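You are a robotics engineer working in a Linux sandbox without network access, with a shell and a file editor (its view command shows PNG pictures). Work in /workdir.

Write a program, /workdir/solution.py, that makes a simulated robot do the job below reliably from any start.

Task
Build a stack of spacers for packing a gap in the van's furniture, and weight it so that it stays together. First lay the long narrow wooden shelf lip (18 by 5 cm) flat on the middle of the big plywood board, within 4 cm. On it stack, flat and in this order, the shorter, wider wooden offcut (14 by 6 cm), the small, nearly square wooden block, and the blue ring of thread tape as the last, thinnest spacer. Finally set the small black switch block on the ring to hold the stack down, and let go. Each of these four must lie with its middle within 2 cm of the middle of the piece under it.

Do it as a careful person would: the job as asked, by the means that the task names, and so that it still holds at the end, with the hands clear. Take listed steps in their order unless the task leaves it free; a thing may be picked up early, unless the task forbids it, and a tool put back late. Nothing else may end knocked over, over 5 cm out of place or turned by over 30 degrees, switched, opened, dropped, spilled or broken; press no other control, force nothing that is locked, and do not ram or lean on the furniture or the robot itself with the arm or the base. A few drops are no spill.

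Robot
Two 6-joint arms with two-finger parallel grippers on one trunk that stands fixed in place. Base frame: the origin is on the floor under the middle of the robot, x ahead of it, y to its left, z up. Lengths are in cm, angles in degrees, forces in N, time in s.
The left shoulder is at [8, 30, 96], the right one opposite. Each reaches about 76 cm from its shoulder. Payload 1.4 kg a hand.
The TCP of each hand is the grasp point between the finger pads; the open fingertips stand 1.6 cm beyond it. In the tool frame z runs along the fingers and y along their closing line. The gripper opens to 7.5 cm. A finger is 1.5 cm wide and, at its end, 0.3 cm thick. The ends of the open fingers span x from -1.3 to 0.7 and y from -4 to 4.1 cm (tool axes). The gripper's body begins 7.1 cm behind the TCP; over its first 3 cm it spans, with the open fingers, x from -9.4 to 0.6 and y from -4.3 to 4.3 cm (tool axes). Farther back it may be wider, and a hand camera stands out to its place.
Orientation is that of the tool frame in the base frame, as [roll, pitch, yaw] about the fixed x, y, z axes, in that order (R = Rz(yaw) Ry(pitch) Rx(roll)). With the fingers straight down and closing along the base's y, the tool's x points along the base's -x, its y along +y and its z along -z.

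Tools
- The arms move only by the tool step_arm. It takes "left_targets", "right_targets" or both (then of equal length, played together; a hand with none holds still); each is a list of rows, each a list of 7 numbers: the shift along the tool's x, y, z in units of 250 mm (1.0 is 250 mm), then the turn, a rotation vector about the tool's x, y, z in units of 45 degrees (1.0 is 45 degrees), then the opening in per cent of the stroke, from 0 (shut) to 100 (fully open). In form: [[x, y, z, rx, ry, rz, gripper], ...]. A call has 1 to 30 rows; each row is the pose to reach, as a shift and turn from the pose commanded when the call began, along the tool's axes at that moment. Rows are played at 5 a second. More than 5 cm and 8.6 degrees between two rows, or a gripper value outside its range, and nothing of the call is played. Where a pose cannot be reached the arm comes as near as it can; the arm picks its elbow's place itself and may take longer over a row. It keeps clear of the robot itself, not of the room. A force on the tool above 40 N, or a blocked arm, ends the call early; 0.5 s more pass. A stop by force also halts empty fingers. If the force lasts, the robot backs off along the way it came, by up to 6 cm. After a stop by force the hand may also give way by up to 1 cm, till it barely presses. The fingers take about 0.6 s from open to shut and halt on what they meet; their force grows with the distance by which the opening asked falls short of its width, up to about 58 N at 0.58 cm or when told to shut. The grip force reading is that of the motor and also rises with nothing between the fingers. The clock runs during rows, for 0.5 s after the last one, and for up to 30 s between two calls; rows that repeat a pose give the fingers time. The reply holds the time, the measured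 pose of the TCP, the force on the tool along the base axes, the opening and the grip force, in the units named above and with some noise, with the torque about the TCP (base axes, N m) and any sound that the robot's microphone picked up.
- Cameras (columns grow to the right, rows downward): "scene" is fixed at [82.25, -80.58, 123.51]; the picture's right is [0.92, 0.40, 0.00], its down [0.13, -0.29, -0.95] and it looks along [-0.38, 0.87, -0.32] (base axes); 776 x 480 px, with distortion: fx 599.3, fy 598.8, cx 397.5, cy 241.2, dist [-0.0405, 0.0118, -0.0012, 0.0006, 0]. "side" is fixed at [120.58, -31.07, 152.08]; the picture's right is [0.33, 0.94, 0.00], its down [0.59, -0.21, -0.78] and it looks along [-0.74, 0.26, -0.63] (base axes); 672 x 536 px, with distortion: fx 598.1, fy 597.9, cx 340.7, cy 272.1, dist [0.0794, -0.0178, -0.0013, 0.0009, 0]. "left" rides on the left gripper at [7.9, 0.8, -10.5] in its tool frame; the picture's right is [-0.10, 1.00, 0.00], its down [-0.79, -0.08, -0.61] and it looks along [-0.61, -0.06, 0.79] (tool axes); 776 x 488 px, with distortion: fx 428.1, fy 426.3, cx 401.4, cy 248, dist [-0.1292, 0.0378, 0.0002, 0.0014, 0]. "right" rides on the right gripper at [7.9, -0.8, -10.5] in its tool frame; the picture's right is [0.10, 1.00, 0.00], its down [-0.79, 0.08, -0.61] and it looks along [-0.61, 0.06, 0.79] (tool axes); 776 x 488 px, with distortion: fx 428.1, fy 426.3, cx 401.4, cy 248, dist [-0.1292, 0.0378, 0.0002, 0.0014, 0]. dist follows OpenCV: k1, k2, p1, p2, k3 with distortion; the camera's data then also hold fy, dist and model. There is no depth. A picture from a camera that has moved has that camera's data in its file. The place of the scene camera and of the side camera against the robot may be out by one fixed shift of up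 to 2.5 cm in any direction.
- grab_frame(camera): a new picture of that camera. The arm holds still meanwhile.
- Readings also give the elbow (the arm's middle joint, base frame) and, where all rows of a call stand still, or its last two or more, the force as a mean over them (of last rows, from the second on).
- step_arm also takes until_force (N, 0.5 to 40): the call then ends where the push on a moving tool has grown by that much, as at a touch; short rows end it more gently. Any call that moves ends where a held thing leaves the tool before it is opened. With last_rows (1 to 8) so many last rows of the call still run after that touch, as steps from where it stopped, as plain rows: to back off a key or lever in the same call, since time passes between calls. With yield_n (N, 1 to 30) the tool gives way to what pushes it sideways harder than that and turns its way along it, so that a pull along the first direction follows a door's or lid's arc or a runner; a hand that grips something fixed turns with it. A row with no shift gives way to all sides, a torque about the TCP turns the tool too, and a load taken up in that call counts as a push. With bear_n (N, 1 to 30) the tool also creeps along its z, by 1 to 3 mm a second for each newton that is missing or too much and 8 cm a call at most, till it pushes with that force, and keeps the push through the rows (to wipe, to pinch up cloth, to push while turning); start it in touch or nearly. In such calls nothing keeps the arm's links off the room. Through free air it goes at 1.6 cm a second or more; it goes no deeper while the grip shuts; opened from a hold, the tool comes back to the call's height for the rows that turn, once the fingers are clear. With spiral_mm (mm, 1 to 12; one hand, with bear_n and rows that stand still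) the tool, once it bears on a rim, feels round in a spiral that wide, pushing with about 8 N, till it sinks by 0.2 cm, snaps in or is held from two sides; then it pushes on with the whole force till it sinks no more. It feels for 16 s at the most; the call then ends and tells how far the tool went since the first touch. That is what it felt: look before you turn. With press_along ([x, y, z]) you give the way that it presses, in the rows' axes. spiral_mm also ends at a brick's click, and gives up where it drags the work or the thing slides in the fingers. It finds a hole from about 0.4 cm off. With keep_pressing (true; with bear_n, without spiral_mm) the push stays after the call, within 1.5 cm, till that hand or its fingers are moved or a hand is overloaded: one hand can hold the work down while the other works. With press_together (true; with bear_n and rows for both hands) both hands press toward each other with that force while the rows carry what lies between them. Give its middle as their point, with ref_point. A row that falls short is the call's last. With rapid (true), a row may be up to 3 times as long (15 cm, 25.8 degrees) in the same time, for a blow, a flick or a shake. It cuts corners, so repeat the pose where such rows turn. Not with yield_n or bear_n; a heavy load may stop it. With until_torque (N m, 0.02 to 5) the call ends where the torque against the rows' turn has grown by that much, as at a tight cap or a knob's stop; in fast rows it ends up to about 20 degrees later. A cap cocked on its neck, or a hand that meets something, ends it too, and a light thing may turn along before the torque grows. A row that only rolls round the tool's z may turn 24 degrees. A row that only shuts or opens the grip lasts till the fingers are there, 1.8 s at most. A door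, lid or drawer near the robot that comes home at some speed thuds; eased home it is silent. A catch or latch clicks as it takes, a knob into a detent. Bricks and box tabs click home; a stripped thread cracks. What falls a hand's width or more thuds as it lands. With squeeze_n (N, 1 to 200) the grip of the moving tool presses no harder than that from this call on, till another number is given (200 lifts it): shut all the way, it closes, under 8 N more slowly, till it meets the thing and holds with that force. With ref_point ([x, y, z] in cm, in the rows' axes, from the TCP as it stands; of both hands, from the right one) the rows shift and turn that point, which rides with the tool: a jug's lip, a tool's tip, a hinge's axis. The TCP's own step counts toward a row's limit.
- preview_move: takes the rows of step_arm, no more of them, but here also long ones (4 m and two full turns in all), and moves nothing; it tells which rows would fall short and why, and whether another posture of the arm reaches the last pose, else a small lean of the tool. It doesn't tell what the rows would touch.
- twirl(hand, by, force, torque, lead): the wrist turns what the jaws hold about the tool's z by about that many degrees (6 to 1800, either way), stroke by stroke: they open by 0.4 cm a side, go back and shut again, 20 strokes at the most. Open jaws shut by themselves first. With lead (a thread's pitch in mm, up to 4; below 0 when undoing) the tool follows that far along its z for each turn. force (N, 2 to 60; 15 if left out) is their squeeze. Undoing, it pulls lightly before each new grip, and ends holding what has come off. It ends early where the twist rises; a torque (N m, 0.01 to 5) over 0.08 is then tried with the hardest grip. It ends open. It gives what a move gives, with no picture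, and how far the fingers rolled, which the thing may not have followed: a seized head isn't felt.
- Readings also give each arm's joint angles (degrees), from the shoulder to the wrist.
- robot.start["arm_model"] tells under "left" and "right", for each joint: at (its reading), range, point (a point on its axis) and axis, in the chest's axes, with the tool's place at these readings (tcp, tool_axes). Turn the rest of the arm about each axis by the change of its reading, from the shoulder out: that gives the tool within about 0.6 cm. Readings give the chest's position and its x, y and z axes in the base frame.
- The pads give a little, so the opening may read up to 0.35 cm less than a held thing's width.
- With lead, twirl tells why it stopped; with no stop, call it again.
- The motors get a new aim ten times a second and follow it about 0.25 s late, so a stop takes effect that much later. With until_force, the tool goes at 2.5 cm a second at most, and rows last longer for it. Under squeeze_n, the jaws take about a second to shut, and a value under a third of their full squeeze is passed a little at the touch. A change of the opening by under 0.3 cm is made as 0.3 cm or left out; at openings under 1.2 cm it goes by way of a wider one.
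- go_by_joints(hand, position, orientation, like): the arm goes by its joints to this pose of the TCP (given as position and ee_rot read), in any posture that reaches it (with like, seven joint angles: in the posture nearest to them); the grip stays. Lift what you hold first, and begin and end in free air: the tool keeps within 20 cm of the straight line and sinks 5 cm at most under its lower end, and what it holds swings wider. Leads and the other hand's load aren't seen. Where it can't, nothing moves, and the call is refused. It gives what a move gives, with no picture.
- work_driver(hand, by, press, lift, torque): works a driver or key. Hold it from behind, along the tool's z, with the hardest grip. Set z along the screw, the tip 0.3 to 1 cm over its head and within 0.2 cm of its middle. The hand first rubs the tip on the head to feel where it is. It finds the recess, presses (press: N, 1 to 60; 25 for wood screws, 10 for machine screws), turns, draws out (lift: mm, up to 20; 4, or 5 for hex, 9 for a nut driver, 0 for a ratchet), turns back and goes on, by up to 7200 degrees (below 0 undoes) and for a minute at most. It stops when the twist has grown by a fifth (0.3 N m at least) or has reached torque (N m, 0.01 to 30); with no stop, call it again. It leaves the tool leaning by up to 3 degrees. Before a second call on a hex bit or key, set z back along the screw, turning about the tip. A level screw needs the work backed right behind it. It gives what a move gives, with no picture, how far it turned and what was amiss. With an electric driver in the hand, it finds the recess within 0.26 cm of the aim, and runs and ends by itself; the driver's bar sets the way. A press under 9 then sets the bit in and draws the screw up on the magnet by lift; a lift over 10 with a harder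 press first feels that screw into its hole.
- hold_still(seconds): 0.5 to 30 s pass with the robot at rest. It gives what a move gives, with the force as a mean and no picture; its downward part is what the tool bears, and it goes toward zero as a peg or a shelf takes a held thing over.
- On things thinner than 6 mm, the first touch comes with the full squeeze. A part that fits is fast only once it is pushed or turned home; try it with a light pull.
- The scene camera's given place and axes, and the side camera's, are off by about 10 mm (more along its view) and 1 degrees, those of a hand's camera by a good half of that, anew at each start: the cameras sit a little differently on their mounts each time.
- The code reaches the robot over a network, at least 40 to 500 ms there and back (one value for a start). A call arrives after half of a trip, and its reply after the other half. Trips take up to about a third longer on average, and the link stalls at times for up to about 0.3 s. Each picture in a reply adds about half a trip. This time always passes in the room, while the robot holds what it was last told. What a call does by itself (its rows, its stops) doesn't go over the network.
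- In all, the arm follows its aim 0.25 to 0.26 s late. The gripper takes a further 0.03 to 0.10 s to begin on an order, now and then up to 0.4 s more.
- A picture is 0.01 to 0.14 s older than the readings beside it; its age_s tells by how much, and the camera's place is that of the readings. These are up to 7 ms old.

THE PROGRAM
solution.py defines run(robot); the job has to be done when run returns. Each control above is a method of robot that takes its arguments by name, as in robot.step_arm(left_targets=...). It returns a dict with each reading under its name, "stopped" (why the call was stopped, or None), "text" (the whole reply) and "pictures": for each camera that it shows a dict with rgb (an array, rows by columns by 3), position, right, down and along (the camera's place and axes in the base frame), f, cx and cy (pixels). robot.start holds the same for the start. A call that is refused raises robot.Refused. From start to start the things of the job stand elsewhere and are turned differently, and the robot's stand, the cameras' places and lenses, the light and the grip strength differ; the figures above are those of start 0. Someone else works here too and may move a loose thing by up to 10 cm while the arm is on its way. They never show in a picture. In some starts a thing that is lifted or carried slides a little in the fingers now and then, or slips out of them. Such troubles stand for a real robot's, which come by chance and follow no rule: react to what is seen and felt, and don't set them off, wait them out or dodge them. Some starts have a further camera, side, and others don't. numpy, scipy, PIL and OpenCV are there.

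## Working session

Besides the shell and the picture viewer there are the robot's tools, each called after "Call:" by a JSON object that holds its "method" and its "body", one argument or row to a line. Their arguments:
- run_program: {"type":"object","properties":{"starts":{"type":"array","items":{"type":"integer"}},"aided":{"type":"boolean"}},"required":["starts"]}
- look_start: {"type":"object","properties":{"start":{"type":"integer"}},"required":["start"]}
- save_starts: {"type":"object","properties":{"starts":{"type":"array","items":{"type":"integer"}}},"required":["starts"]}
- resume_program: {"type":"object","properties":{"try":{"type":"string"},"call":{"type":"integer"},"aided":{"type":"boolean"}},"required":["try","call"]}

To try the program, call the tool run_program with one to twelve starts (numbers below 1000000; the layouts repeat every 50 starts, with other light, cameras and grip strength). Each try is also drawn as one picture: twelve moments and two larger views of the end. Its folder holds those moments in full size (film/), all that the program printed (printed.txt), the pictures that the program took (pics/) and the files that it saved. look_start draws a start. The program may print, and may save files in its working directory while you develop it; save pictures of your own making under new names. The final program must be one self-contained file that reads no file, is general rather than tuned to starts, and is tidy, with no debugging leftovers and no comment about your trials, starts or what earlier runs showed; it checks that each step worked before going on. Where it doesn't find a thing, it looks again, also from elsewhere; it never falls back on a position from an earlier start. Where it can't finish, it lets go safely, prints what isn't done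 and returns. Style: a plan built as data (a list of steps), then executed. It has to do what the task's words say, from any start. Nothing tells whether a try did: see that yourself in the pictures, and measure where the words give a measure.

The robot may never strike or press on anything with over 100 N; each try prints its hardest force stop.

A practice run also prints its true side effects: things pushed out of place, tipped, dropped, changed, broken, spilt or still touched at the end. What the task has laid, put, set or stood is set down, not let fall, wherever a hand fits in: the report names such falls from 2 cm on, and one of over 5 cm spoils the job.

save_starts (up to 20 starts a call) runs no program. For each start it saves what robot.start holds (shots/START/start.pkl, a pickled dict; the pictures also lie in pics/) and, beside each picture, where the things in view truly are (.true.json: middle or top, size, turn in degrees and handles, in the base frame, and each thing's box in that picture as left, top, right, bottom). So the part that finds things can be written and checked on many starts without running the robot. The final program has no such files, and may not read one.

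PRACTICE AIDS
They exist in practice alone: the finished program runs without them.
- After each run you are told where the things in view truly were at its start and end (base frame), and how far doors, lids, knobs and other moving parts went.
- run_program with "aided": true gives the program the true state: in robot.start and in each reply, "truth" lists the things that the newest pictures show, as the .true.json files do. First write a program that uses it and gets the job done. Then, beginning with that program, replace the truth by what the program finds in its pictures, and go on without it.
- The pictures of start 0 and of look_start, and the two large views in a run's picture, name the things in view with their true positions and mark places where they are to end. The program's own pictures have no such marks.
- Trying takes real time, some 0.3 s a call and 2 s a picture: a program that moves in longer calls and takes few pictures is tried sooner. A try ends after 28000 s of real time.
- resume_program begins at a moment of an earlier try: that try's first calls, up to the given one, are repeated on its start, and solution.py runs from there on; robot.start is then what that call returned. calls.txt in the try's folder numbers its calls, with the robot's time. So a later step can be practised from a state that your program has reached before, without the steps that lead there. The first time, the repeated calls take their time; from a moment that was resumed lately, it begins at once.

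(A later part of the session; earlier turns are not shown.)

```bash
cd /workdir; cat src/a_geometry.py src/b_shapes.py src/c_picture.py
```

```text
"""Stacks four spacers on the plywood board and weights them with the switch block.

The hand cameras fit edge models of the things and of the fingers. One filter keeps the
things' poses together with each arm's own errors, so the fingers are steered by where
they really are. Lengths are in cm; angles are in degrees unless they are rotation vectors.
"""
from contextlib import contextmanager
from dataclasses import dataclass
from functools import partial
from itertools import product

import cv2
import numpy as np

HANDS = ("left", "right")
SIDE = {"left": 1, "right": -1}
OTHER = {"left": "right", "right": "left"}
BENCH_Z = 90.0
UP = np.array([0.0, 0.0, 1.0])


# ---------------------------------------------------------------- geometry

def turn(vector):
    return cv2.Rodrigues(np.asarray(vector, float))[0]


def turn_vector(rotation):
    skew = (rotation - rotation.T)[[2, 0, 1], [1, 2, 0]] / 2
    sine, cosine = np.linalg.norm(skew), (np.trace(rotation) - 1) / 2
    if cosine < -0.9:
        return cv2.Rodrigues(np.ascontiguousarray(rotation))[0].ravel()
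    return skew * (np.arctan2(sine, cosine) / sine if sine > 1e-12 else 1.0)


def frame(position=(0, 0, 0), rotation=None):
    pose = np.eye(4)
    pose[:3, 3] = position
    if rotation is not None:
        left, _, right = np.linalg.svd(rotation)
        pose[:3, :3] = left @ right
    return pose


def nudge(six):
    """The frame of a shift and a rotation vector."""
    pose = np.eye(4)
    pose[:3, 3], pose[:3, :3] = six[:3], turn(six[3:])
    return pose


def inverse(pose):
    back = np.eye(4)
    back[:3, :3] = pose[:3, :3].T
    back[:3, 3] = -back[:3, :3] @ pose[:3, 3]
    return back


def apply(pose, points):
    return np.asarray(points) @ pose[:3, :3].T + pose[:3, 3]


def shifted(pose, by):
    return frame(by) @ pose


def flat(x, y, z, yaw):
    return nudge([x, y, z, 0, 0, np.radians(yaw)])


def yaw_of(pose):
    return bearing(pose[:, 0])


def lean_of(pose):
    return np.degrees(np.arccos(np.clip(pose[2, 2], -1, 1)))


def wrap(angle, period=360):
    return (angle + period / 2) % period - period / 2


def ahead(heading):
    return np.array([np.cos(np.radians(heading)), np.sin(np.radians(heading)), 0.0])


def bearing(vector):
    return np.degrees(np.arctan2(vector[1], vector[0]))


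def tool_frame(position, heading, tilt):
    """Jaws level, fingers tilted from straight down toward the heading, camera behind them."""
    sine, cosine = np.sin(np.radians(tilt)), np.cos(np.radians(tilt))
    x, z = -cosine * ahead(heading) - sine * UP, sine * ahead(heading) - cosine * UP
    return frame(position, np.column_stack([x, np.cross(z, x), z]))


def apart(a, b):
    """The distance and the angle between two poses."""
    angle = np.linalg.norm(turn_vector(a[:3, :3].T @ b[:3, :3]))
    return np.linalg.norm(a[:3, 3] - b[:3, 3]), np.degrees(angle)


def between(a, b, share):
    pose = a @ nudge(np.r_[0, 0, 0, share * turn_vector(a[:3, :3].T @ b[:3, :3])])
    pose[:3, 3] = a[:3, 3] + share * (b[:3, 3] - a[:3, 3])
    return pose


def read_pose(reply, hand):
    roll, pitch, yaw = np.radians(reply[hand + "_ee_rot"])
    return frame(reply[hand + "_position"], turn([0, 0, yaw]) @ turn([0, pitch, 0]) @ turn([roll, 0, 0]))


class Kinematics:
    """An arm's six joints, from the model that the robot gives."""

    def __init__(self, start, hand):
        model, chest = start["arm_model"][hand], np.array(start["chest position"])
        self.used = np.linalg.norm(model["axis"], axis=1) > 0.5
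        self.at, self.range, self.points, axes = (
            np.array(model[key], float)[self.used] for key in ("at", "range", "point", "axis"))
        self.points += chest
        self.axes = axes / np.linalg.norm(axes, axis=1)[:, None]
        self.tool = frame(chest + model["tcp"], np.array(model["tool_axes"]).T)

    def chain(self, joints):
        """The tool's pose, a point on each joint's axis, and the axes."""
        pose, points, axes = np.eye(4), np.empty((6, 3)), np.empty((6, 3))
        for i, angle in enumerate(np.radians(joints - self.at)):
            points[i], axes[i] = apply(pose, self.points[i]), pose[:3, :3] @ self.axes[i]
            link = np.eye(4)
            link[:3, :3] = turn(self.axes[i] * angle)
            link[:3, 3] = self.points[i] - link[:3, :3] @ self.points[i]
            pose = pose @ link
        return pose @ self.tool, points, axes

    def forward(self, joints):
        return self.chain(joints)[0]

    def solve(self, goal, seed, margin=1.0):
        """The joints that reach the goal, or None."""
        joints, last = np.array(seed, float), np.inf
        for count in range(40):
            pose, points, axes = self.chain(joints)
            error = np.r_[goal[:3, 3] - pose[:3, 3], 20 * turn_vector(goal[:3, :3] @ pose[:3, :3].T)]
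            size = np.linalg.norm(error)
            if size < 0.005:
                return joints
            if count > 8 and size > 0.97 * last:
                break
            slope = np.vstack([np.cross(axes, pose[:3, 3] - points).T, 20 * axes.T])
            step = np.degrees(np.linalg.solve(slope.T @ slope + min(size, 2) * np.eye(6), slope.T @ error))
            step *= min(1, 30 / abs(step).max())
            joints = np.clip(joints + step, self.range[:, 0] + margin, self.range[:, 1] - margin)
            last = size
        return None

    def sample(self, path, cm, degrees=None):
        """A path of joint readings, cut into steps of the tool no longer than these."""
        samples = [path[0]]
        for a, b in zip(path, path[1:]):
            distance, angle = apart(self.forward(a), self.forward(b))
            if distance > cm or angle > (degrees or 2.2 * cm):
                count = int(max(distance / cm, angle / (degrees or 2.2 * cm))) + 1
                samples += self.sample(list(np.linspace(a, b, count + 1)), cm, degrees)[1:]
            else:
                samples.append(b)
        return samples

    def loads(self, joints):
        """About how hard the arm's own weight turns each joint, in units of 3 N m."""
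        pose, points, axes = self.chain(joints)
        masses = [(2, 0.9, points[2]), (3, 0.7, points[3]), (4, 0.4, points[4]),
                  (6, 1.0, apply(pose, [-4, 0, -11]))]
        return np.array([sum(mass * np.cross(place - points[i], -UP) @ axes[i]
                             for last, mass, place in masses if i < last) for i in range(6)]) / 30


# ---------------------------------------------------------------- shapes

def rectangle(length, width):
    return np.array([[1, 1], [-1, 1], [-1, -1], [1, -1]]) * [length / 2, width / 2]


def circle(diameter, corners):
    angles = np.arange(corners) * 2 * np.pi / corners
    return np.c_[np.cos(angles), np.sin(angles)] * diameter / 2 * (1 + np.pi ** 2 / (3 * corners ** 2))


def centroid(outline):
    moments = cv2.moments(outline.astype(np.float32))
    return np.array([moments["m10"], moments["m01"]]) / moments["m00"]


def dotted(line, step):
    """Points along a line of corners, no more than step apart."""
    line = np.array(line, float)
    return np.vstack([np.linspace(a, b, int(np.linalg.norm(b - a) / step) + 1, endpoint=False)
                      for a, b in zip(line, line[1:])] + [line[-1]])


# Which way the log colour changes from outside an edge to inside it.
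TONES = {"wood": (1, -1.55, 0.55), "blue": (-1, 0, 1), "black": (-1, -1, -1), "steel": (-1, 0, 1),
         "lit": (1, 1, 1), "shaded": (0, -1, -1), "any": (0, 0, 0)}


class Prism:
    """An upright prism over a convex outline, in its thing's own axes."""

    def __init__(self, outline, low, high, tone):
        self.outline, self.low, self.high, self.tone = np.array(outline, float), low, high, tone
        along = np.roll(self.outline, -1, axis=0) - self.outline
        outward = np.c_[along[:, 1], -along[:, 0], np.zeros(len(along))]
        outward /= np.linalg.norm(outward, axis=1)[:, None]
        self.normals = np.vstack([outward, UP, -UP])
        self.offsets = np.r_[(outward[:, :2] * self.outline).sum(axis=1), high, -low]

    def corners(self):
        return np.array([[x, y, z] for z in (self.low, self.high) for x, y in self.outline])

    def distance(self, points):
        """Roughly how far the points lie outside; below zero inside."""
        beyond = points @ self.normals.T - self.offsets
        side, level = beyond[..., :-2].max(axis=-1), beyond[..., -2:].max(axis=-1)
        return np.hypot(np.maximum(side, 0), np.maximum(level, 0)) + np.minimum(np.maximum(side, level), 0)

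    def hides(self, points, eye, rim):
        room = self.offsets + rim - points @ self.normals.T
        rate = (eye - points) @ self.normals.T
        share = room / np.where(abs(rate) < 1e-9, 1e-9, rate)
        return np.where(rate < 0, share, 0).max(axis=1).clip(0) < np.where(rate >= 0, share, 1).min(axis=1)

    def edges(self, eye):
        """The edges in sight, each as its two ends, a way into its face, and its tone."""
        facing = self.normals @ eye > self.offsets
        sides, top, bottom = facing[:-2], facing[-2], facing[-1]
        wall = "shaded" if self.tone == "wood" else self.tone
        crease = {"wood": "lit", "blue": "any"}.get(self.tone)
        found = []
        for i, a in enumerate(self.outline):
            b = self.outline[(i + 1) % len(sides)]
            for z, cap, down, tone in ((self.high, top, -UP, self.tone), (self.low, bottom, UP, wall)):
                if cap and sides[i]:
                    found.append((np.r_[a, z], np.r_[b, z], -self.normals[i], crease))
                elif cap:
                    found.append((np.r_[a, z], np.r_[b, z], -self.normals[i], tone))
                elif sides[i]:
                    found.append((np.r_[a, z], np.r_[b, z], down, wall))
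            if sides[i] != sides[i - 1]:
                inward = (b if sides[i] else self.outline[i - 1]) - a
                found.append((np.r_[a, self.low], np.r_[a, self.high], np.r_[inward, 0], wall))
        return [edge for edge in found if edge[3]]


class RoundedBox(Prism):
    """A dark, glossy box with rounded edges."""

    def __init__(self, length, width, height, radius, tone):
        super().__init__(rectangle(length, width), 0, height, tone)
        self.radius = radius
        self.core = Prism(rectangle(length - 2 * radius, width - 2 * radius), radius, height - radius, tone)

    def hides(self, points, eye, rim):
        return self.core.hides(points, eye, rim + 0.6 * self.radius)

    def edges(self, eye):
        found = []
        for a, b, _, tone in self.core.edges(eye):
            out = np.cross(b - a, eye - a)
            out *= np.sign(out @ (a - self.high / 2 * UP)) * self.radius / np.linalg.norm(out)
            found.append((a + out, b + out, -out, tone))
        # Seen at a low angle the top shines, and its near rim shows better than its far one.
        if 0.08 < (eye[2] - self.high) / np.linalg.norm(eye[:2]) < 0.4:
            rim = self.core.corners()[4:]
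            for a, b, normal in zip(rim, np.roll(rim, -1, axis=0), self.normals):
                if normal @ eye > 0.6 * np.linalg.norm(eye):
                    out = self.radius * (0.6 * normal + 0.8 * UP)
                    found.append((a + out, b + out, -UP, self.tone))
        return found


@dataclass
class Shape:
    title: str
    body: Prism
    period: float = 180          # the turn after which it looks the same; 0 if round
    fittings: tuple = ()
    pins: float = 0              # how far thin parts stand out of its top
    squeeze: float = 58

    @property
    def parts(self):
        return [self.body, *self.fittings]

    @property
    def top(self):
        return max(part.high for part in self.parts)

    @property
    def bulk(self):
        return Prism(self.body.outline, 0, self.top + self.pins, self.body.tone)

    @property
    def rim(self):
        """Points round its underside."""
        return dotted([[x, y, 0] for x, y in [*self.body.outline, self.body.outline[0]]], 1.0)

    def span(self, direction):
        return float(np.ptp(self.body.outline @ direction[:2]))


SHAPES = {
    "board": Shape("plywood board",
                   Prism([[-4.65, -13.2], [9.27, -10.05], [1.56, 16.7], [-4.95, 13.78]], 0, 1.77, "wood"), 360),
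    "lip": Shape("shelf lip", Prism(rectangle(18, 4.97), 0, 1.87, "wood")),
    "offcut": Shape("offcut", Prism(rectangle(14, 5.97), 0, 1.87, "wood")),
    "block": Shape("small block", Prism(rectangle(6.98, 5.97), 0, 1.85, "wood"),
                   fittings=(Prism(circle(2.36, 16), 2.73, 2.84, "steel"),), squeeze=35),
    "ring": Shape("tape ring", Prism(circle(5.39, 32), 0, 1.49, "blue"), 0, squeeze=15),
    "switch": Shape("switch block", RoundedBox(5.48, 3.98, 2.97, 0.35, "black"), pins=1.1, squeeze=25),
}

# One open finger in the tool's axes, y counted from its pad: the two outlines that the
# hand's camera sees, and the rest of its bulk.
FINGER_BACK = np.array([[0.57, 0, 1.39], [-0.68, 0, 1.3], [-2.93, 0, -1.71]])
FINGER_FRONT = np.array([[0.53, 0.32, 1.39], [0.97, 0.51, -1.85], [1.28, 1.13, -4.21]])
FINGER_ROOT = np.array([[0.6, 2.5, -5.2], [0.6, 2.5, -7.0], [0.6, 0, -7.0], [-7.0, 0, -6.8]])
FINGER_BULK = np.vstack([dotted(line, 0.6) for line in (
    [[0.5, 0, 1.6], [0.97, 0, -1.85], [1.28, 0, -4.2], [0.6, 0, -7]],
    [[0.5, 0.32, 1.6], *FINGER_FRONT[1:], *FINGER_ROOT[:2]],
    [[-0.7, 0, 1.5], FINGER_BACK[2], FINGER_ROOT[3]],
    [[-0.7, 0.32, 1.5], [-2.9, 0.6, -1.7], [-5, 2.5, -7]])])
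# Balls round the gripper's body, its camera and the wrist: x, y, z and radius.
HAND_BULK = np.array([[x, y, -8.5, 2.0] for x in (-7.9, -5.5, -3, -0.8) for y in (-4.5, -1.5, 1.5, 4.5)]
                     + [[8.57, 0.8, -11.37, 2.45], [5.5, 0.4, -11.5, 2.3], [0, 0, -12.5, 3.8],
                        [0, 0, -16.6, 4.8], [0, 0, -22, 4.8]])
FULL_OPENING = 7.5


def finger_points(points, opening, side):
    return (points + [0, opening / 2, 0]) * [1, side, 1]


# ---------------------------------------------------------------- pictures

GAMMA = 2.2


class Picture:
    """One picture of a hand's camera, with the means to find edges in it."""
    DIRECTIONS = 8

    def __init__(self, shot):
        self.rgb = np.asarray(shot["rgb"])[..., :3].astype(np.float32)
        self.size = np.array(self.rgb.shape[1::-1])
        self.focal = np.array([shot["f"], shot.get("fy", shot["f"])])
        self.middle = np.array([shot["cx"], shot["cy"]])
        self.lens = np.array(shot.get("dist", [0] * 5), float)[:4]
        self.given = frame(shot["position"], np.column_stack([shot["right"], shot["down"], shot["along"]]))
        self.soft = cv2.GaussianBlur(self.rgb ** GAMMA, (0, 0), 0.7) ** (1 / GAMMA)
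        self.log = np.log(cv2.GaussianBlur(self.rgb, (0, 0), 1.0) + 12)
        warmth = self.log[..., 0] - self.log[..., 2]
        wooden = (warmth > 0.2) & (self.log[..., 1] > np.percentile(self.log[..., 1], 45))
        wooden |= wooden.mean() < 0.02
        self.bench_colour = np.median(self.log[wooden], axis=0)
        self.hidden = np.zeros(self.rgb.shape[:2], np.uint8)
        slopes = [cv2.Sobel(self.log, -1, dx, 1 - dx) / 8 for dx in (1, 0)]
        self.whiten = self._whitening(slopes, wooden)
        self.maps = self._edge_maps([cv2.transform(slope, self.whiten) for slope in slopes])

    @staticmethod
    def _whitening(slopes, wooden):
        """The colour scaling under which grain and the bench's stripes have unit size."""
        samples = np.vstack([cv2.blur(slope, (3, 3))[wooden][::5] for slope in slopes]).astype(float)
        kept = samples[np.linalg.norm(samples, axis=1) <= np.percentile(np.linalg.norm(samples, axis=1), 90)]
        for _ in range(3):
            values, vectors = np.linalg.eigh(kept.T @ kept / len(kept) + 1e-7 * np.eye(3))
            whiten = (vectors / np.sqrt(values)).T
            kept = samples[np.linalg.norm(samples @ whiten.T, axis=1) < 4]
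        return whiten.astype(np.float32)

    def _edge_maps(self, slopes):
        """At half size, per blur and direction: how much more edge there is than round about."""
        strengths = []
        for angle in np.arange(self.DIRECTIONS) * np.pi / self.DIRECTIONS:
            stroke = np.zeros((11, 11), np.float32)
            for step in np.linspace(-5, 5, 41):
                stroke[round(5 + step * np.cos(angle)), round(5 - step * np.sin(angle))] += 1 / 41
            across = cv2.filter2D(cv2.addWeighted(slopes[0], np.cos(angle), slopes[1], np.sin(angle), 0), -1, stroke)
            strengths.append(np.sqrt(cv2.transform(across * across, np.ones((1, 3), np.float32))))
        maps = []
        for i, strength in enumerate(strengths):
            clear = np.maximum(strength - strengths[i - self.DIRECTIONS // 2], 0) ** 2
            edge = cv2.resize(clear / (clear + 12), None, fx=0.5, fy=0.5, interpolation=cv2.INTER_AREA)
            levels = [cv2.GaussianBlur(cv2.dilate(edge, np.ones((grow, grow))), (0, 0), blur)
                      for grow, blur in ((3, 2.2), (1, 1.3), (1, 0.5))]
            maps.append([level - 0.7 * cv2.blur(level, (21, 21)) for level in levels])
        return np.array(maps).swapaxes(0, 1)

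    def project(self, points):
        """Pixels of points that are given in the camera's axes."""
        depth = np.maximum(points[..., 2], 0.5)
        x, y = points[..., 0] / depth, points[..., 1] / depth
        k1, k2, p1, p2 = self.lens
        square = np.minimum(x * x + y * y, 2.5)
        scale = 1 + k1 * square + k2 * square * square
        bent = [x * scale + 2 * p1 * x * y + p2 * (square + 2 * x * x),
                y * scale + p1 * (square + 2 * y * y) + 2 * p2 * x * y]
        return np.stack(bent, axis=-1) * self.focal + self.middle

    def hide_fingers(self, mount, opening, rim):
        to_camera = inverse(mount)
        self.hidden[:] = 0
        for side in (1, -1):
            outline = np.vstack([FINGER_BACK[::-1], FINGER_FRONT, FINGER_ROOT[:2]])
            outline = np.vstack([finger_points(outline, opening, side), finger_points(FINGER_ROOT[3:], opening, side)])
            pixels = self.project(apply(to_camera, outline))
            pixels = np.insert(pixels, -1, pixels[-2:] + [0, 300], axis=0)
            cv2.fillPoly(self.hidden, [np.rint(pixels).astype(np.int32)], 1)
        rail = self.project(apply(to_camera, [[0.6, y, -6.2] for y in np.linspace(-1, 1, 5) * (opening / 2 + 2.5)]))
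        cv2.fillPoly(self.hidden, [np.rint(np.vstack([rail, rail[[-1, 0]] + [0, 300]])).astype(np.int32)], 1)
        self.hidden = cv2.dilate(self.hidden, cv2.getStructuringElement(cv2.MORPH_ELLIPSE, (2 * rim + 1,) * 2))

    def hide(self, points):
        """Leaves out what lies round these points, which are given in the camera's axes."""
        if points[:, 2].min() > 2:
            hull = cv2.convexHull(np.rint(self.project(points)).astype(np.int32))
            cv2.polylines(cv2.fillConvexPoly(self.hidden, hull, 1), [hull], True, 1, 7)

    def inside(self, pixels, border=3):
        return ((pixels > border) & (pixels < self.size - 1 - border)).all(axis=-1)

    def in_sight(self, pixels):
        x, y = np.moveaxis(np.clip(np.rint(pixels), 0, self.size - 1).astype(int), -1, 0)
        return self.inside(pixels) & (self.hidden[y, x] == 0)

    def match(self, a, b, normals, tones, reach):
        """For strokes from a to b: how far along its normal the nearest fitting edge lies, and how clear it is."""
        steps = np.arange(-reach - 2.5, reach + 2.6, 0.5)
        grid = (a[:, None, None] + (b - a)[:, None, None] * np.linspace(0.06, 0.94, 9)[None, None, :, None]
                + normals[:, None, None] * steps[None, :, None, None]).astype(np.float32)
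        profile = cv2.remap(self.soft, grid.reshape(len(a), -1, 2), None, cv2.INTER_LINEAR,
                            borderMode=cv2.BORDER_REPLICATE).reshape(*grid.shape[:3], 3).mean(axis=2)
        level = cv2.blur(profile, (9, 1))[:, 1:-1] + 12
        rise, steps = profile[:, 2:] - profile[:, :-2], steps[1:-1]
        slope = (rise / level) @ self.whiten.T
        strength = np.linalg.norm(slope, axis=2)
        strength *= np.where(((rise / level) * tones[:, None]).sum(axis=2) >= 0, 1, 0.3)
        peak = (strength >= np.roll(strength, 1, axis=1)) & (strength > np.roll(strength, -1, axis=1))
        clear = peak * strength ** 2 / (strength ** 2 + 12) * (abs(steps) <= reach)
        best = (clear * strength ** 0.25 * np.exp(-(steps / reach) ** 2)).argmax(axis=1).clip(4, len(steps) - 5)
        rows, near = np.arange(len(a)), best[:, None] + np.arange(-4, 5)
        light = (profile / 255) ** GAMMA
        even = (light[:, 2:] - light[:, :-2])[rows[:, None], near] / (level[rows, best][:, None] / 255) ** GAMMA
        bump = ((even @ self.whiten.T) * (even[:, 4:5] @ self.whiten.T)).sum(axis=2)
        bump = np.maximum(bump - 0.5 * bump.max(axis=1, keepdims=True), 0) + 1e-9
        return (bump * steps[near]).sum(axis=1) / bump.sum(axis=1), clear[rows, best]

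    def from_above(self, image, camera, xs, ys, z):
        """The image as a map of the level z, and which cells of it are in sight."""
        grid = np.stack(np.meshgrid(xs, ys, [z], indexing="ij"), axis=-1)[:, :, 0]
        points = apply(inverse(camera), grid)
        pixels = self.project(points)
        seen = self.in_sight(pixels) & (points[..., 2] > 3)
        return cv2.remap(image, pixels.astype(np.float32), None, cv2.INTER_LINEAR), seen
```

```bash
cd /workdir; cat src/d_world.py src/e_finding.py
```

```text
# ---------------------------------------------------------------- what is where

def spread(cm, degrees):
    return np.r_[np.broadcast_to(cm, 3), np.radians(np.broadcast_to(degrees, 3))]


# An arm's errors: joint offsets, the shoulder's mount, the camera's seat, and a rest that varies with posture.
OFFSETS, MOUNT, SEAT, REST = slice(0, 6), slice(6, 12), slice(12, 18), slice(18, 24)
ARM_SPREAD = np.r_[0.25, 0.3, 0.2, 3.0, 1.5, 2.7, spread([0.2, 0.3, 0.12], [0.2, 0.3, 0.3]),
                   spread([0.45, 0.45, 0.7], [0.3, 0.25, 0.7]), spread(0.1, 0.15)]
USUAL_OFFSETS = np.array([0, 0.3, 0.05, 0, 0, 0])
USUAL_MOUNT = spread([0, 0, -0.2], [0, -1.0, 0])
SAG = np.array([0, 0.12, 0.08, 0.41, 0, 0])
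UPRIGHT = np.array([0.0, 26, 93, 61, 90, 0])    # in this posture the wrist's offsets leave the TCP in place

# How little may be known of a thing's pose.
ANYWHERE = spread([6, 6, 0.02], [0.1, 0.1, 20])
LAID = spread([0.25, 0.25, 0.02], [0.1, 0.1, 2])
NUDGED = spread([0.8, 0.8, 0], [0, 0, 7])
TIPPED = spread([0.4, 0.4, 0.35], [8, 8, 4])
ROCKED = spread([0.15, 0.15, 0.05], [3, 3, 0])
GRIPPED = spread([0.2, 0.12, 0.2], [1.2, 1.5, 1.2])
CREPT = spread([0.04, 0.01, 0.04], [0.1, 0.4, 0.1])
SLID = spread([0.7, 0.03, 0.7], [0.5, 9, 0.5])
DEBUG = False

# The search for edges: per round the blur, the next round's jitter in pixels, and how many guesses it keeps.
SEARCH_ROUNDS = ((0, 4, 200), (0, 3, 150), (0, 2, 100), (1, 1.5, 60), (1, 1, 40), (2, 0.7, 20), (2, 0.4, 8), (2, 0, 1))


@dataclass
class Strokes:
    """Short pieces of the edges that a picture should show, in their owners' axes."""
    owner: np.ndarray
    a: np.ndarray
    b: np.ndarray
    inward: np.ndarray
    tone: np.ndarray

    def only(self, kept):
        return Strokes(*(column[kept] for column in vars(self).values()))


class World:
    """A Kalman filter over the errors of both arms and the poses of the things."""

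    def __init__(self, start):
        self.kinematics = {hand: Kinematics(start, hand) for hand in HANDS}
        sizes = {**{hand: len(ARM_SPREAD) for hand in HANDS}, **{name: 6 for name in SHAPES}}
        ends = np.cumsum(list(sizes.values()))
        self.index = {key: np.arange(end - size, end) for (key, size), end in zip(sizes.items(), ends)}
        self.state, self.cov = np.zeros(ends[-1]), np.eye(ends[-1])
        self.anchor, self.holder, self.bench_edge = {}, {}, MAP_X[0]
        self.joints, self.loads, self.opening, self.given_seat, self.levers = {}, {}, {}, {}, {}
        self.random = np.random.default_rng(0)
        for hand in HANDS:
            self._reset(self.index[hand], ARM_SPREAD)
            self.read(hand, start)
            pose, points, axes = self.kinematics[hand].chain(UPRIGHT)
            self.levers[hand] = np.radians(np.cross(axes, pose[:3, 3] - points))[3:]
            self.given_seat[hand] = inverse(self.kinematics[hand].tool) @ Picture(start["pictures"][hand]).given

    def _reset(self, index, sigma):
        self.state[index], self.cov[index], self.cov[:, index] = 0, 0, 0
        self.cov[index, index] = np.square(sigma)

    def read(self, hand, reply):
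        """Takes over an arm's readings; the farther it has moved, the less is known of its rest error."""
        kinematics = self.kinematics[hand]
        coarse = np.array(reply[hand + "_joint angles"])[kinematics.used]
        fine = kinematics.solve(read_pose(reply, hand), coarse, margin=-5)
        joints = coarse if fine is None or abs(fine - coarse).max() > 1 else fine
        if hand in self.joints:
            moved = max(np.linalg.norm(joints - self.joints[hand]) - 0.06, 0)
            keep, rest = np.exp(-max(moved / 20, np.sqrt(moved / 40))), self.index[hand][REST]
            self.state[rest] *= keep
            self.cov[rest] *= keep
            self.cov[:, rest] *= keep
            self.cov[rest, rest] += (1 - keep ** 2) * ARM_SPREAD[REST] ** 2
        self.joints[hand], self.loads[hand] = joints, kinematics.loads(joints)
        self.opening[hand] = reply[hand + "_opening"]

    def tool(self, hand, state=None, joints=None):
        """Where the tool really is, now or at other joint readings."""
        errors = (self.state if state is None else state)[self.index[hand]]
        loads = self.loads[hand] if joints is None else self.kinematics[hand].loads(joints)
        joints = self.joints[hand] if joints is None else joints
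        pose = self.kinematics[hand].forward(joints + USUAL_OFFSETS + errors[OFFSETS] + SAG * loads)
        shoulder = self.kinematics[hand].points[1]
        pose[:3, 3] -= shoulder + errors[OFFSETS][3:] @ self.levers[hand]
        pose = nudge(USUAL_MOUNT + errors[MOUNT]) @ pose @ nudge(errors[REST])
        pose[:3, 3] += shoulder
        return pose

    def joints_for(self, hand, goal, seed, margin=1.0):
        """The joint readings at which the tool really is at the goal, or None."""
        kinematics, joints = self.kinematics[hand], seed
        for _ in range(3):
            error = inverse(self.tool(hand, joints=joints)) @ kinematics.forward(joints)
            joints = kinematics.solve(goal @ error, joints, margin)
            if joints is None:
                break
        return joints

    def seat(self, hand, state=None):
        """The camera's pose in the tool's axes."""
        return self.given_seat[hand] @ nudge((self.state if state is None else state)[self.index[hand][SEAT]])

    def camera(self, hand):
        return self.tool(hand) @ self.seat(hand)

    def bulk(self, hand, joints=None):
        """Balls round an arm and its hand, each as x, y, z and radius."""
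        tool = self.tool(hand, joints=joints)
        _, shoulder, elbow, wrist, *_ = self.kinematics[hand].chain(self.joints[hand] if joints is None else joints)[1]
        balls = np.vstack([[0, 0, -2, 4.5], HAND_BULK]) * [1, SIDE[hand], 1, 1]
        links = dotted([shoulder, elbow, wrist], 5)
        return np.vstack([np.c_[apply(tool, balls[:, :3]), balls[:, 3]], np.c_[links, np.full(len(links), 4.8)]])

    def bench(self):
        return Prism(rectangle(100, 240) + [self.bench_edge + 50, 0], 0, BENCH_Z, "wood")

    def local(self, name, state=None):
        """A thing's pose in the base frame, or in the axes of the tool that holds it."""
        return self.anchor[name] @ nudge((self.state if state is None else state)[self.index[name]])

    def pose(self, name):
        return self.tool(self.holder[name]) @ self.local(name) if self.holder[name] else self.local(name)

    def put(self, name, pose, sigma, holder=None):
        self.anchor[name] = inverse(self.tool(holder)) @ pose if holder else pose
        self.holder[name] = holder
        self._reset(self.index[name], np.full(6, 1e-5))
        self.loosen(name, sigma)

    def loosen(self, name, sigma):
        """Lets a thing have moved by about sigma: in its own axes, or in the tool's if it is held."""
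        way = np.eye(6)
        if self.holder[name]:
            tool = inverse(self.local(name))
            way[:3, :3] = way[3:, 3:] = tool[:3, :3]
            way[:3, 3:] = np.cross(tool[:3, 3], tool[:3, :3].T).T
        way[5] *= SHAPES[name].period > 0
        self.cov[np.ix_(self.index[name], self.index[name])] += way @ np.diag(sigma ** 2) @ way.T

    def held_by(self, hand):
        return next((name for name, holder in self.holder.items() if holder == hand), None)

    def middle(self, name):
        """The middle of a thing's top, where the next piece is to lie."""
        return apply(self.pose(name), [*centroid(SHAPES[name].body.outline), SHAPES[name].top])

    def uppermost(self, name):
        """The thing on top of the pile that this thing bears; itself if it bears none."""
        for other in self.anchor:
            if other != name and not self.holder[other]:
                x, y, z = apply(inverse(self.pose(name)), self.pose(other)[:3, 3])
                above = self.pose(other)[2, 3] > self.pose(name)[2, 3] + 0.5
                if above and z > 1 and SHAPES[name].body.distance(np.array([x, y, 0.5])) < 0.5:
                    return self.uppermost(other)
        return name

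    def forget(self, name):
        self.anchor.pop(name, None)
        self.holder.pop(name, None)

    def save(self):
        return self.state.copy(), self.cov.copy(), dict(self.anchor), dict(self.holder)

    def restore(self, saved):
        self.state, self.cov, self.anchor, self.holder = (part.copy() for part in saved)

    def _in_camera(self, hand, state):
        """The frame of each thing, and of the fingers, in the camera's axes."""
        frames = {"fingers": inverse(self.seat(hand, state))}
        frames[hand], frames[None] = frames["fingers"], frames["fingers"] @ inverse(self.tool(hand, state))
        for name, holder in self.holder.items():
            if holder not in frames:
                frames[holder] = frames[None] @ self.tool(holder, state)
            frames[name] = frames[holder] @ self.local(name, state)
        return frames

    def _pixels(self, picture, hand, strokes, points, state):
        frames, placed = self._in_camera(hand, state), np.empty_like(points)
        for owner in set(strokes.owner):
            placed[..., strokes.owner == owner, :] = apply(frames[owner], points[..., strokes.owner == owner, :])
        return picture.project(placed)

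    def _strokes(self, picture, hand, names):
        frames, rows = self._in_camera(hand, self.state), []
        for name in names:
            if name == "fingers":
                edges = [(*finger_points(line[i:i + 2], self.opening[hand], side), np.array([0, way * side, 0]), "black")
                         for line, way in ((FINGER_BACK, 1), (FINGER_FRONT, -1)) for i in (0, 1) for side in (1, -1)]
            else:
                edges = [edge for part in SHAPES[name].parts for edge in part.edges(inverse(frames[name])[:3, 3])]
            for a, b, inward, tone in edges:
                length = np.linalg.norm(b - a) * picture.focal[0] / max(apply(frames[name], (a + b) / 2)[2], 8)
                cuts = np.linspace(a, b, max(1, round(length / 20)) + 1)
                rows += [(name, p, q, inward / np.linalg.norm(inward), TONES[tone]) for p, q in zip(cuts, cuts[1:])]
        if not rows:
            return Strokes(*[np.zeros(0)] * 5)
        strokes = Strokes(*(np.array(column) for column in zip(*rows)))
        middles = (strokes.a + strokes.b) / 2
        for owner in names:
            middles[strokes.owner == owner] = apply(frames[owner], middles[strokes.owner == owner])
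        kept = (middles[:, 2] > 3) & picture.inside(picture.project(middles), -60)
        rim = np.where(strokes.owner == "fingers", 0.3, -0.02)[:, None]
        for name, part in [(name, part) for name in self.anchor for part in SHAPES[name].parts]:
            back = inverse(frames[name])
            kept &= ~part.hides(apply(back, middles), back[:3, 3], rim)
        back = inverse(frames[None])
        kept &= ~self.bench().hides(apply(back, middles) + 0.2 * UP, back[:3, 3] - 0.2 * UP, 0)
        return strokes.only(kept)

    def _slopes(self, picture, hand, strokes):
        """The strokes' middles in pixels, and how they move with each part of the state."""
        middles, owners = (strokes.a + strokes.b) / 2, set(strokes.owner) - {"fingers"}
        pixels = self._pixels(picture, hand, strokes, middles, self.state)
        slopes = np.zeros((*pixels.shape, len(self.state)))
        for key in {hand} | owners | {self.holder[name] or hand for name in owners}:
            for i in self.index[key]:
                state = self.state.copy()
                state[i] += 1e-4
                slopes[..., i] = (self._pixels(picture, hand, strokes, middles, state) - pixels) / 1e-4
        return pixels, slopes

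    def _search(self, picture, hand, strokes, within):
        """Moves the state to where the edges fit best, within its spread and about so many pixels."""
        pixels, slopes = self._slopes(picture, hand, strokes)
        values, vectors = np.linalg.eigh(self.cov)
        root = vectors * np.sqrt(values.clip(0))
        _, sizes, ways = np.linalg.svd((slopes @ root).reshape(-1, len(root)), full_matrices=False)
        sizes /= np.sqrt(len(pixels))
        if sizes[0] < 0.6:
            return
        shrink = (within / np.hypot(sizes, within))[sizes > 0.5]
        ways, sizes = root @ ways[sizes > 0.5].T * shrink, sizes[sizes > 0.5] * shrink
        moves = (slopes @ ways).reshape(-1, len(sizes)).T.astype(np.float32) / 2
        a, b = self._pixels(picture, hand, strokes, np.array([strokes.a, strokes.b]), self.state)
        weights = np.minimum(np.linalg.norm(b - a, axis=1) / 20, 1.3).astype(np.float32)
        direction = np.rint(np.arctan2((b - a)[:, 0], (a - b)[:, 1]) / np.pi * Picture.DIRECTIONS).astype(int)
        blind = np.ones(picture.maps.shape[2:], bool)
        blind[2:-2, 2:-2] = False if "fingers" in strokes.owner else picture.hidden[::2, ::2][2:-2, 2:-2] > 0
        maps = np.where(blind, np.float32(0.08), picture.maps)
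        guesses = 1.3 * self.random.standard_normal((int(np.clip(6 * np.prod(1 + sizes / 3), 500, 20000)), len(sizes)))
        guesses[0] = 0
        for level, jitter, kept in SEARCH_ROUNDS:
            spots = (guesses.astype(np.float32) @ moves).reshape(len(guesses), -1, 2) + (pixels / 2 + 0.25).astype(np.float32)
            x, y = (spots[..., i].clip(0, blind.shape[1 - i] - 1).astype(np.int32) for i in (0, 1))
            score = maps[level][direction % Picture.DIRECTIONS, y, x] @ weights - 0.12 * (guesses ** 2).sum(axis=1)
            best = guesses[np.argsort(-score)[:kept]]
            guesses = np.tile(best, (2000 // kept, 1))
            guesses[len(best):] += self.random.standard_normal(guesses[len(best):].shape) * np.minimum(jitter / sizes, 0.5)
        if DEBUG: print('      search', set(strokes.owner), sizes.round(1), best[0].round(1), round(float(score.max()),1), len(pixels))
        self.state += ways @ best[0]

    def _measure(self, picture, hand, strokes, reach):
        """Each stroke's normal, the offset of its edge, that edge's clearness, and the stroke's worth."""
        middles = (strokes.a + strokes.b) / 2
        points = np.array([strokes.a, strokes.b, middles, middles + 0.05 * strokes.inward])
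        a, b, middle, inner = self._pixels(picture, hand, strokes, points, self.state)
        length = np.linalg.norm(b - a, axis=1)
        normals = (b - a)[:, ::-1] * [-1, 1] / np.maximum(length, 1e-6)[:, None]
        normals *= np.where(((inner - middle) * normals).sum(axis=1) < 0, -1, 1)[:, None]
        offsets, clear = picture.match(a, b, normals, strokes.tone, reach)
        seen = np.where(strokes.owner == "fingers", picture.inside(middle), picture.in_sight(a) & picture.in_sight(b))
        return normals, offsets, clear, seen * np.minimum(length / 20, 1)

    def _refine(self, picture, hand, strokes, prior, trust):
        """An iterated filter update, from the present state on."""
        for count, reach in enumerate((5, 4, 3, 2.5, 2, 2)):
            if count % 2 == 0:
                slopes = self._slopes(picture, hand, strokes)[1]
            normals, offsets, clear, worth = self._measure(picture, hand, strokes, reach)
            rows = np.einsum("ij,ijk->ik", normals, slopes)
            wanted, left = offsets + rows @ (self.state - prior), offsets
            for _ in range(3):
                weights = trust * worth * clear / (1 + (left / (0.3 * reach)) ** 2) ** 2
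                information = rows.T @ (rows * weights[:, None])
                gain = self.cov @ np.linalg.inv(np.eye(len(prior)) + information @ self.cov)
                self.state = prior + gain @ rows.T @ (weights * wanted)
                left = wanted - rows @ (self.state - prior)
        self.cov = (gain + gain.T) / 2

    def fits(self, picture, hand, names):
        """How well the picture bears out each of these things."""
        strokes = self._strokes(picture, hand, names)
        if not len(strokes.owner):
            return {name: Fit(0, 0, 0) for name in names}
        _, offsets, clear, worth = self._measure(picture, hand, strokes, 2.5)
        met = worth * np.minimum(clear / 0.6, 1) * np.clip(2 - abs(offsets), 0, 1)
        a, b = self._pixels(picture, hand, strokes, np.array([strokes.a, strokes.b]), self.state)
        whole = np.minimum(np.linalg.norm(b - a, axis=1) / 20, 1)
        return {name: Fit(*(float(part[strokes.owner == name].sum()) for part in (whole, worth, met))) for name in names}

    def observe(self, picture, hand, names, within=1e6, trust=1.0):
        """Fits these things, or the fingers, to a picture. Gives the fit of each."""
        prior, strokes = self.state.copy(), self._strokes(picture, hand, names)
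        if len(strokes.owner) > 3:
            self._search(picture, hand, strokes, within)
            strokes = self._strokes(picture, hand, names)
        if len(strokes.owner) > 3:
            self._refine(picture, hand, strokes, prior, trust)
        else:
            self.state = prior
        return self.fits(picture, hand, names)


@dataclass
class Fit:
    """How many strokes of a thing face the camera, how many the picture should show, and how many it does."""
    whole: float
    due: float
    met: float

    @property
    def share(self):
        return self.met / max(self.due, 1e-6)

    def convinces(self, name):
        wooden = SHAPES[name].body.tone == "wood"
        return self.due > max(0.65 * self.whole, 4) and self.share > (0.9 if wooden else 0.65)


# ---------------------------------------------------------------- finding things

CELL = 0.3
MAP_X, MAP_Y = np.arange(27, 84, CELL), np.arange(-57, 57, CELL)


class Map:
    """A picture as a map of one level, with the means to try an outline at every place."""

    def __init__(self, picture, camera, z):
        log, self.seen = picture.from_above(picture.log, camera, MAP_X, MAP_Y, z)
        light, bluer, self.redness = ((log - picture.bench_colour) @ np.float32(TONES[tone])
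                                      for tone in ("lit", "blue", "wood"))
        self.kinds = {"wood": (bluer < 0.22) & (light > -2), "blue": bluer > 0.65,
                      "black": (light < -1.3) & (bluer > 0.22) & (bluer < 0.75)}
        self.clear = cv2.erode(self.seen.astype(np.uint8), np.ones((3, 3))).astype(np.float32)
        even = cv2.transform(log, picture.whiten)
        self.slopes = [cv2.Sobel(even, -1, 1 - dx, dx) / 8 * self.clear[..., None] for dx in (1, 0)]
        self.edges = {}

    def edge(self, heading):
        """How clear an edge runs through each cell along this heading."""
        heading = 5 * round(heading / 5) % 180
        if heading not in self.edges:
            x, y = ahead(heading)[:2]
            stroke = np.zeros((11, 11), np.float32)
            for step in np.linspace(-4, 4, 33):
                stroke[round(5 + step * x), round(5 + step * y)] += 1 / 33
            across = cv2.filter2D(cv2.addWeighted(self.slopes[0], -y, self.slopes[1], x, 0), -1, stroke)
            square = cv2.transform(across * across, np.ones((1, 3), np.float32))
            edge = cv2.GaussianBlur(cv2.dilate(square / (square + 30), np.ones((2, 2))), (0, 0), 0.8)
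            self.edges[heading] = np.pad((edge - 0.7 * cv2.blur(edge, (17, 17))) * self.clear, 70)
        return self.edges[heading]

    def outline_score(self, outline):
        total, count = np.zeros(self.seen.shape, np.float32), 0
        for a, b in zip(outline, np.roll(outline, -1, axis=0)):
            pieces = max(np.linalg.norm(b - a) / 2.2, 1e-3)
            edge = self.edge(np.degrees(np.arctan2(*(b - a)[::-1])))
            for share in (np.arange(np.ceil(pieces)) + 0.5) / np.ceil(pieces):
                x, y = 70 + np.rint((a + share * (b - a)) / CELL).astype(int)
                total += edge[x:x + len(MAP_X), y:y + len(MAP_Y)] * (pieces / np.ceil(pieces))
            count += pieces
        return total / count

    def _mean(self, image, mask):
        mask = mask.astype(np.float32) / mask.sum()
        share = cv2.filter2D(self.clear, -1, mask)
        return np.where(share > 0.4, cv2.filter2D(image * self.clear, -1, mask) / (share + 1e-6), np.nan)

    def colour_score(self, outline, tone):
        """How well the colours inside the outline and round it suit a thing of this tone; 0 if they don't."""
        size = int(np.linalg.norm(outline, axis=1).max() / CELL) + 12
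        inside = np.zeros((2 * size + 1,) * 2, np.uint8)
        cv2.fillPoly(inside, [np.rint(outline[:, ::-1] / CELL + size).astype(np.int32)], 1)
        around = cv2.dilate(inside, np.ones((19, 19))) - cv2.dilate(inside, np.ones((9, 9)))
        filled = self._mean(self.kinds[tone], inside)
        if tone == "wood":
            redder = self._mean(self.redness, inside) - self._mean(self.redness, around)
            return np.where(filled > 0.65, (redder / 0.02).clip(0.01, 1), 0)
        bare = self._mean(self.kinds["wood"], around)
        return np.where((filled > 0.55) & (bare > 0.6), filled + bare - 1, 0)

    def places(self, shape, free):
        """The best places for a thing among the free cells, each as score, x, y and yaw."""
        best, yaws = np.full(self.seen.shape, -1.0), np.zeros(self.seen.shape)
        for yaw in range(0, shape.period or 1, 5):
            outline = shape.body.outline @ flat(0, 0, 0, yaw)[:2, :2].T
            if yaw % 15 == 0:
                colour = self.colour_score(outline, shape.body.tone)
            score = np.where(free & (colour > 0), self.outline_score(outline) + 0.25 * colour, -1)
            best, yaws = np.maximum(best, score), np.where(score > best, yaw, yaws)
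        peaks = np.argwhere((best > 0.35) & (best == cv2.dilate(best, np.ones((9, 9)))))
        return sorted(((best[i, j], MAP_X[i], MAP_Y[j], yaws[i, j]) for i, j in peaks), reverse=True)[:4]


def bench_edge(picture, camera):
    """The x at which the bright bench top begins, or None."""
    red, seen = picture.from_above(picture.log[..., 0].copy(), camera, MAP_X, MAP_Y, BENCH_Z)
    rise, seen = red[2:] - red[:-2], seen[2:] & seen[:-2]
    steps = [np.median(row[kept]) if kept.sum() > 80 else 0 for row, kept in zip(rise, seen)]
    return MAP_X[1 + np.argmax(steps)] if max(steps) > 0.15 else None


def find(world, hand, picture, name, under=None, doubted=()):
    """Looks for a thing that lies on the bench, or on another thing. Gives whether it is there."""
    shape, z = SHAPES[name], world.pose(under)[2, 3] + SHAPES[under].body.high if under else BENCH_Z
    cells = np.stack(np.meshgrid(MAP_X, MAP_Y, [z + 0.9], indexing="ij"), axis=-1)[:, :, 0]
    free = cells[..., 0] > world.bench_edge
    for other in set(world.anchor) - set(doubted):
        points = apply(inverse(world.pose(other)), cells - 1.5 * UP * (other == under))
        distance = SHAPES[other].body.distance(points)
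        free &= distance < 1 if other == under else distance > 0.5
    saved, best = world.save(), (0, world.save())
    for score, x, y, yaw in Map(picture, world.camera(hand), z + shape.body.high).places(shape, free):
        world.put(name, flat(x, y, z, yaw), ANYWHERE)
        fit = world.observe(picture, hand, [name], within=3.5)[name]
        if DEBUG: print("   ", name, round(score, 2), round(x, 1), round(y, 1), yaw, fit)
        if fit.convinces(name) and fit.met > best[0]:
            best = fit.met, world.save()
        world.restore(saved)
    world.restore(best[1])
    return name in world.anchor
```

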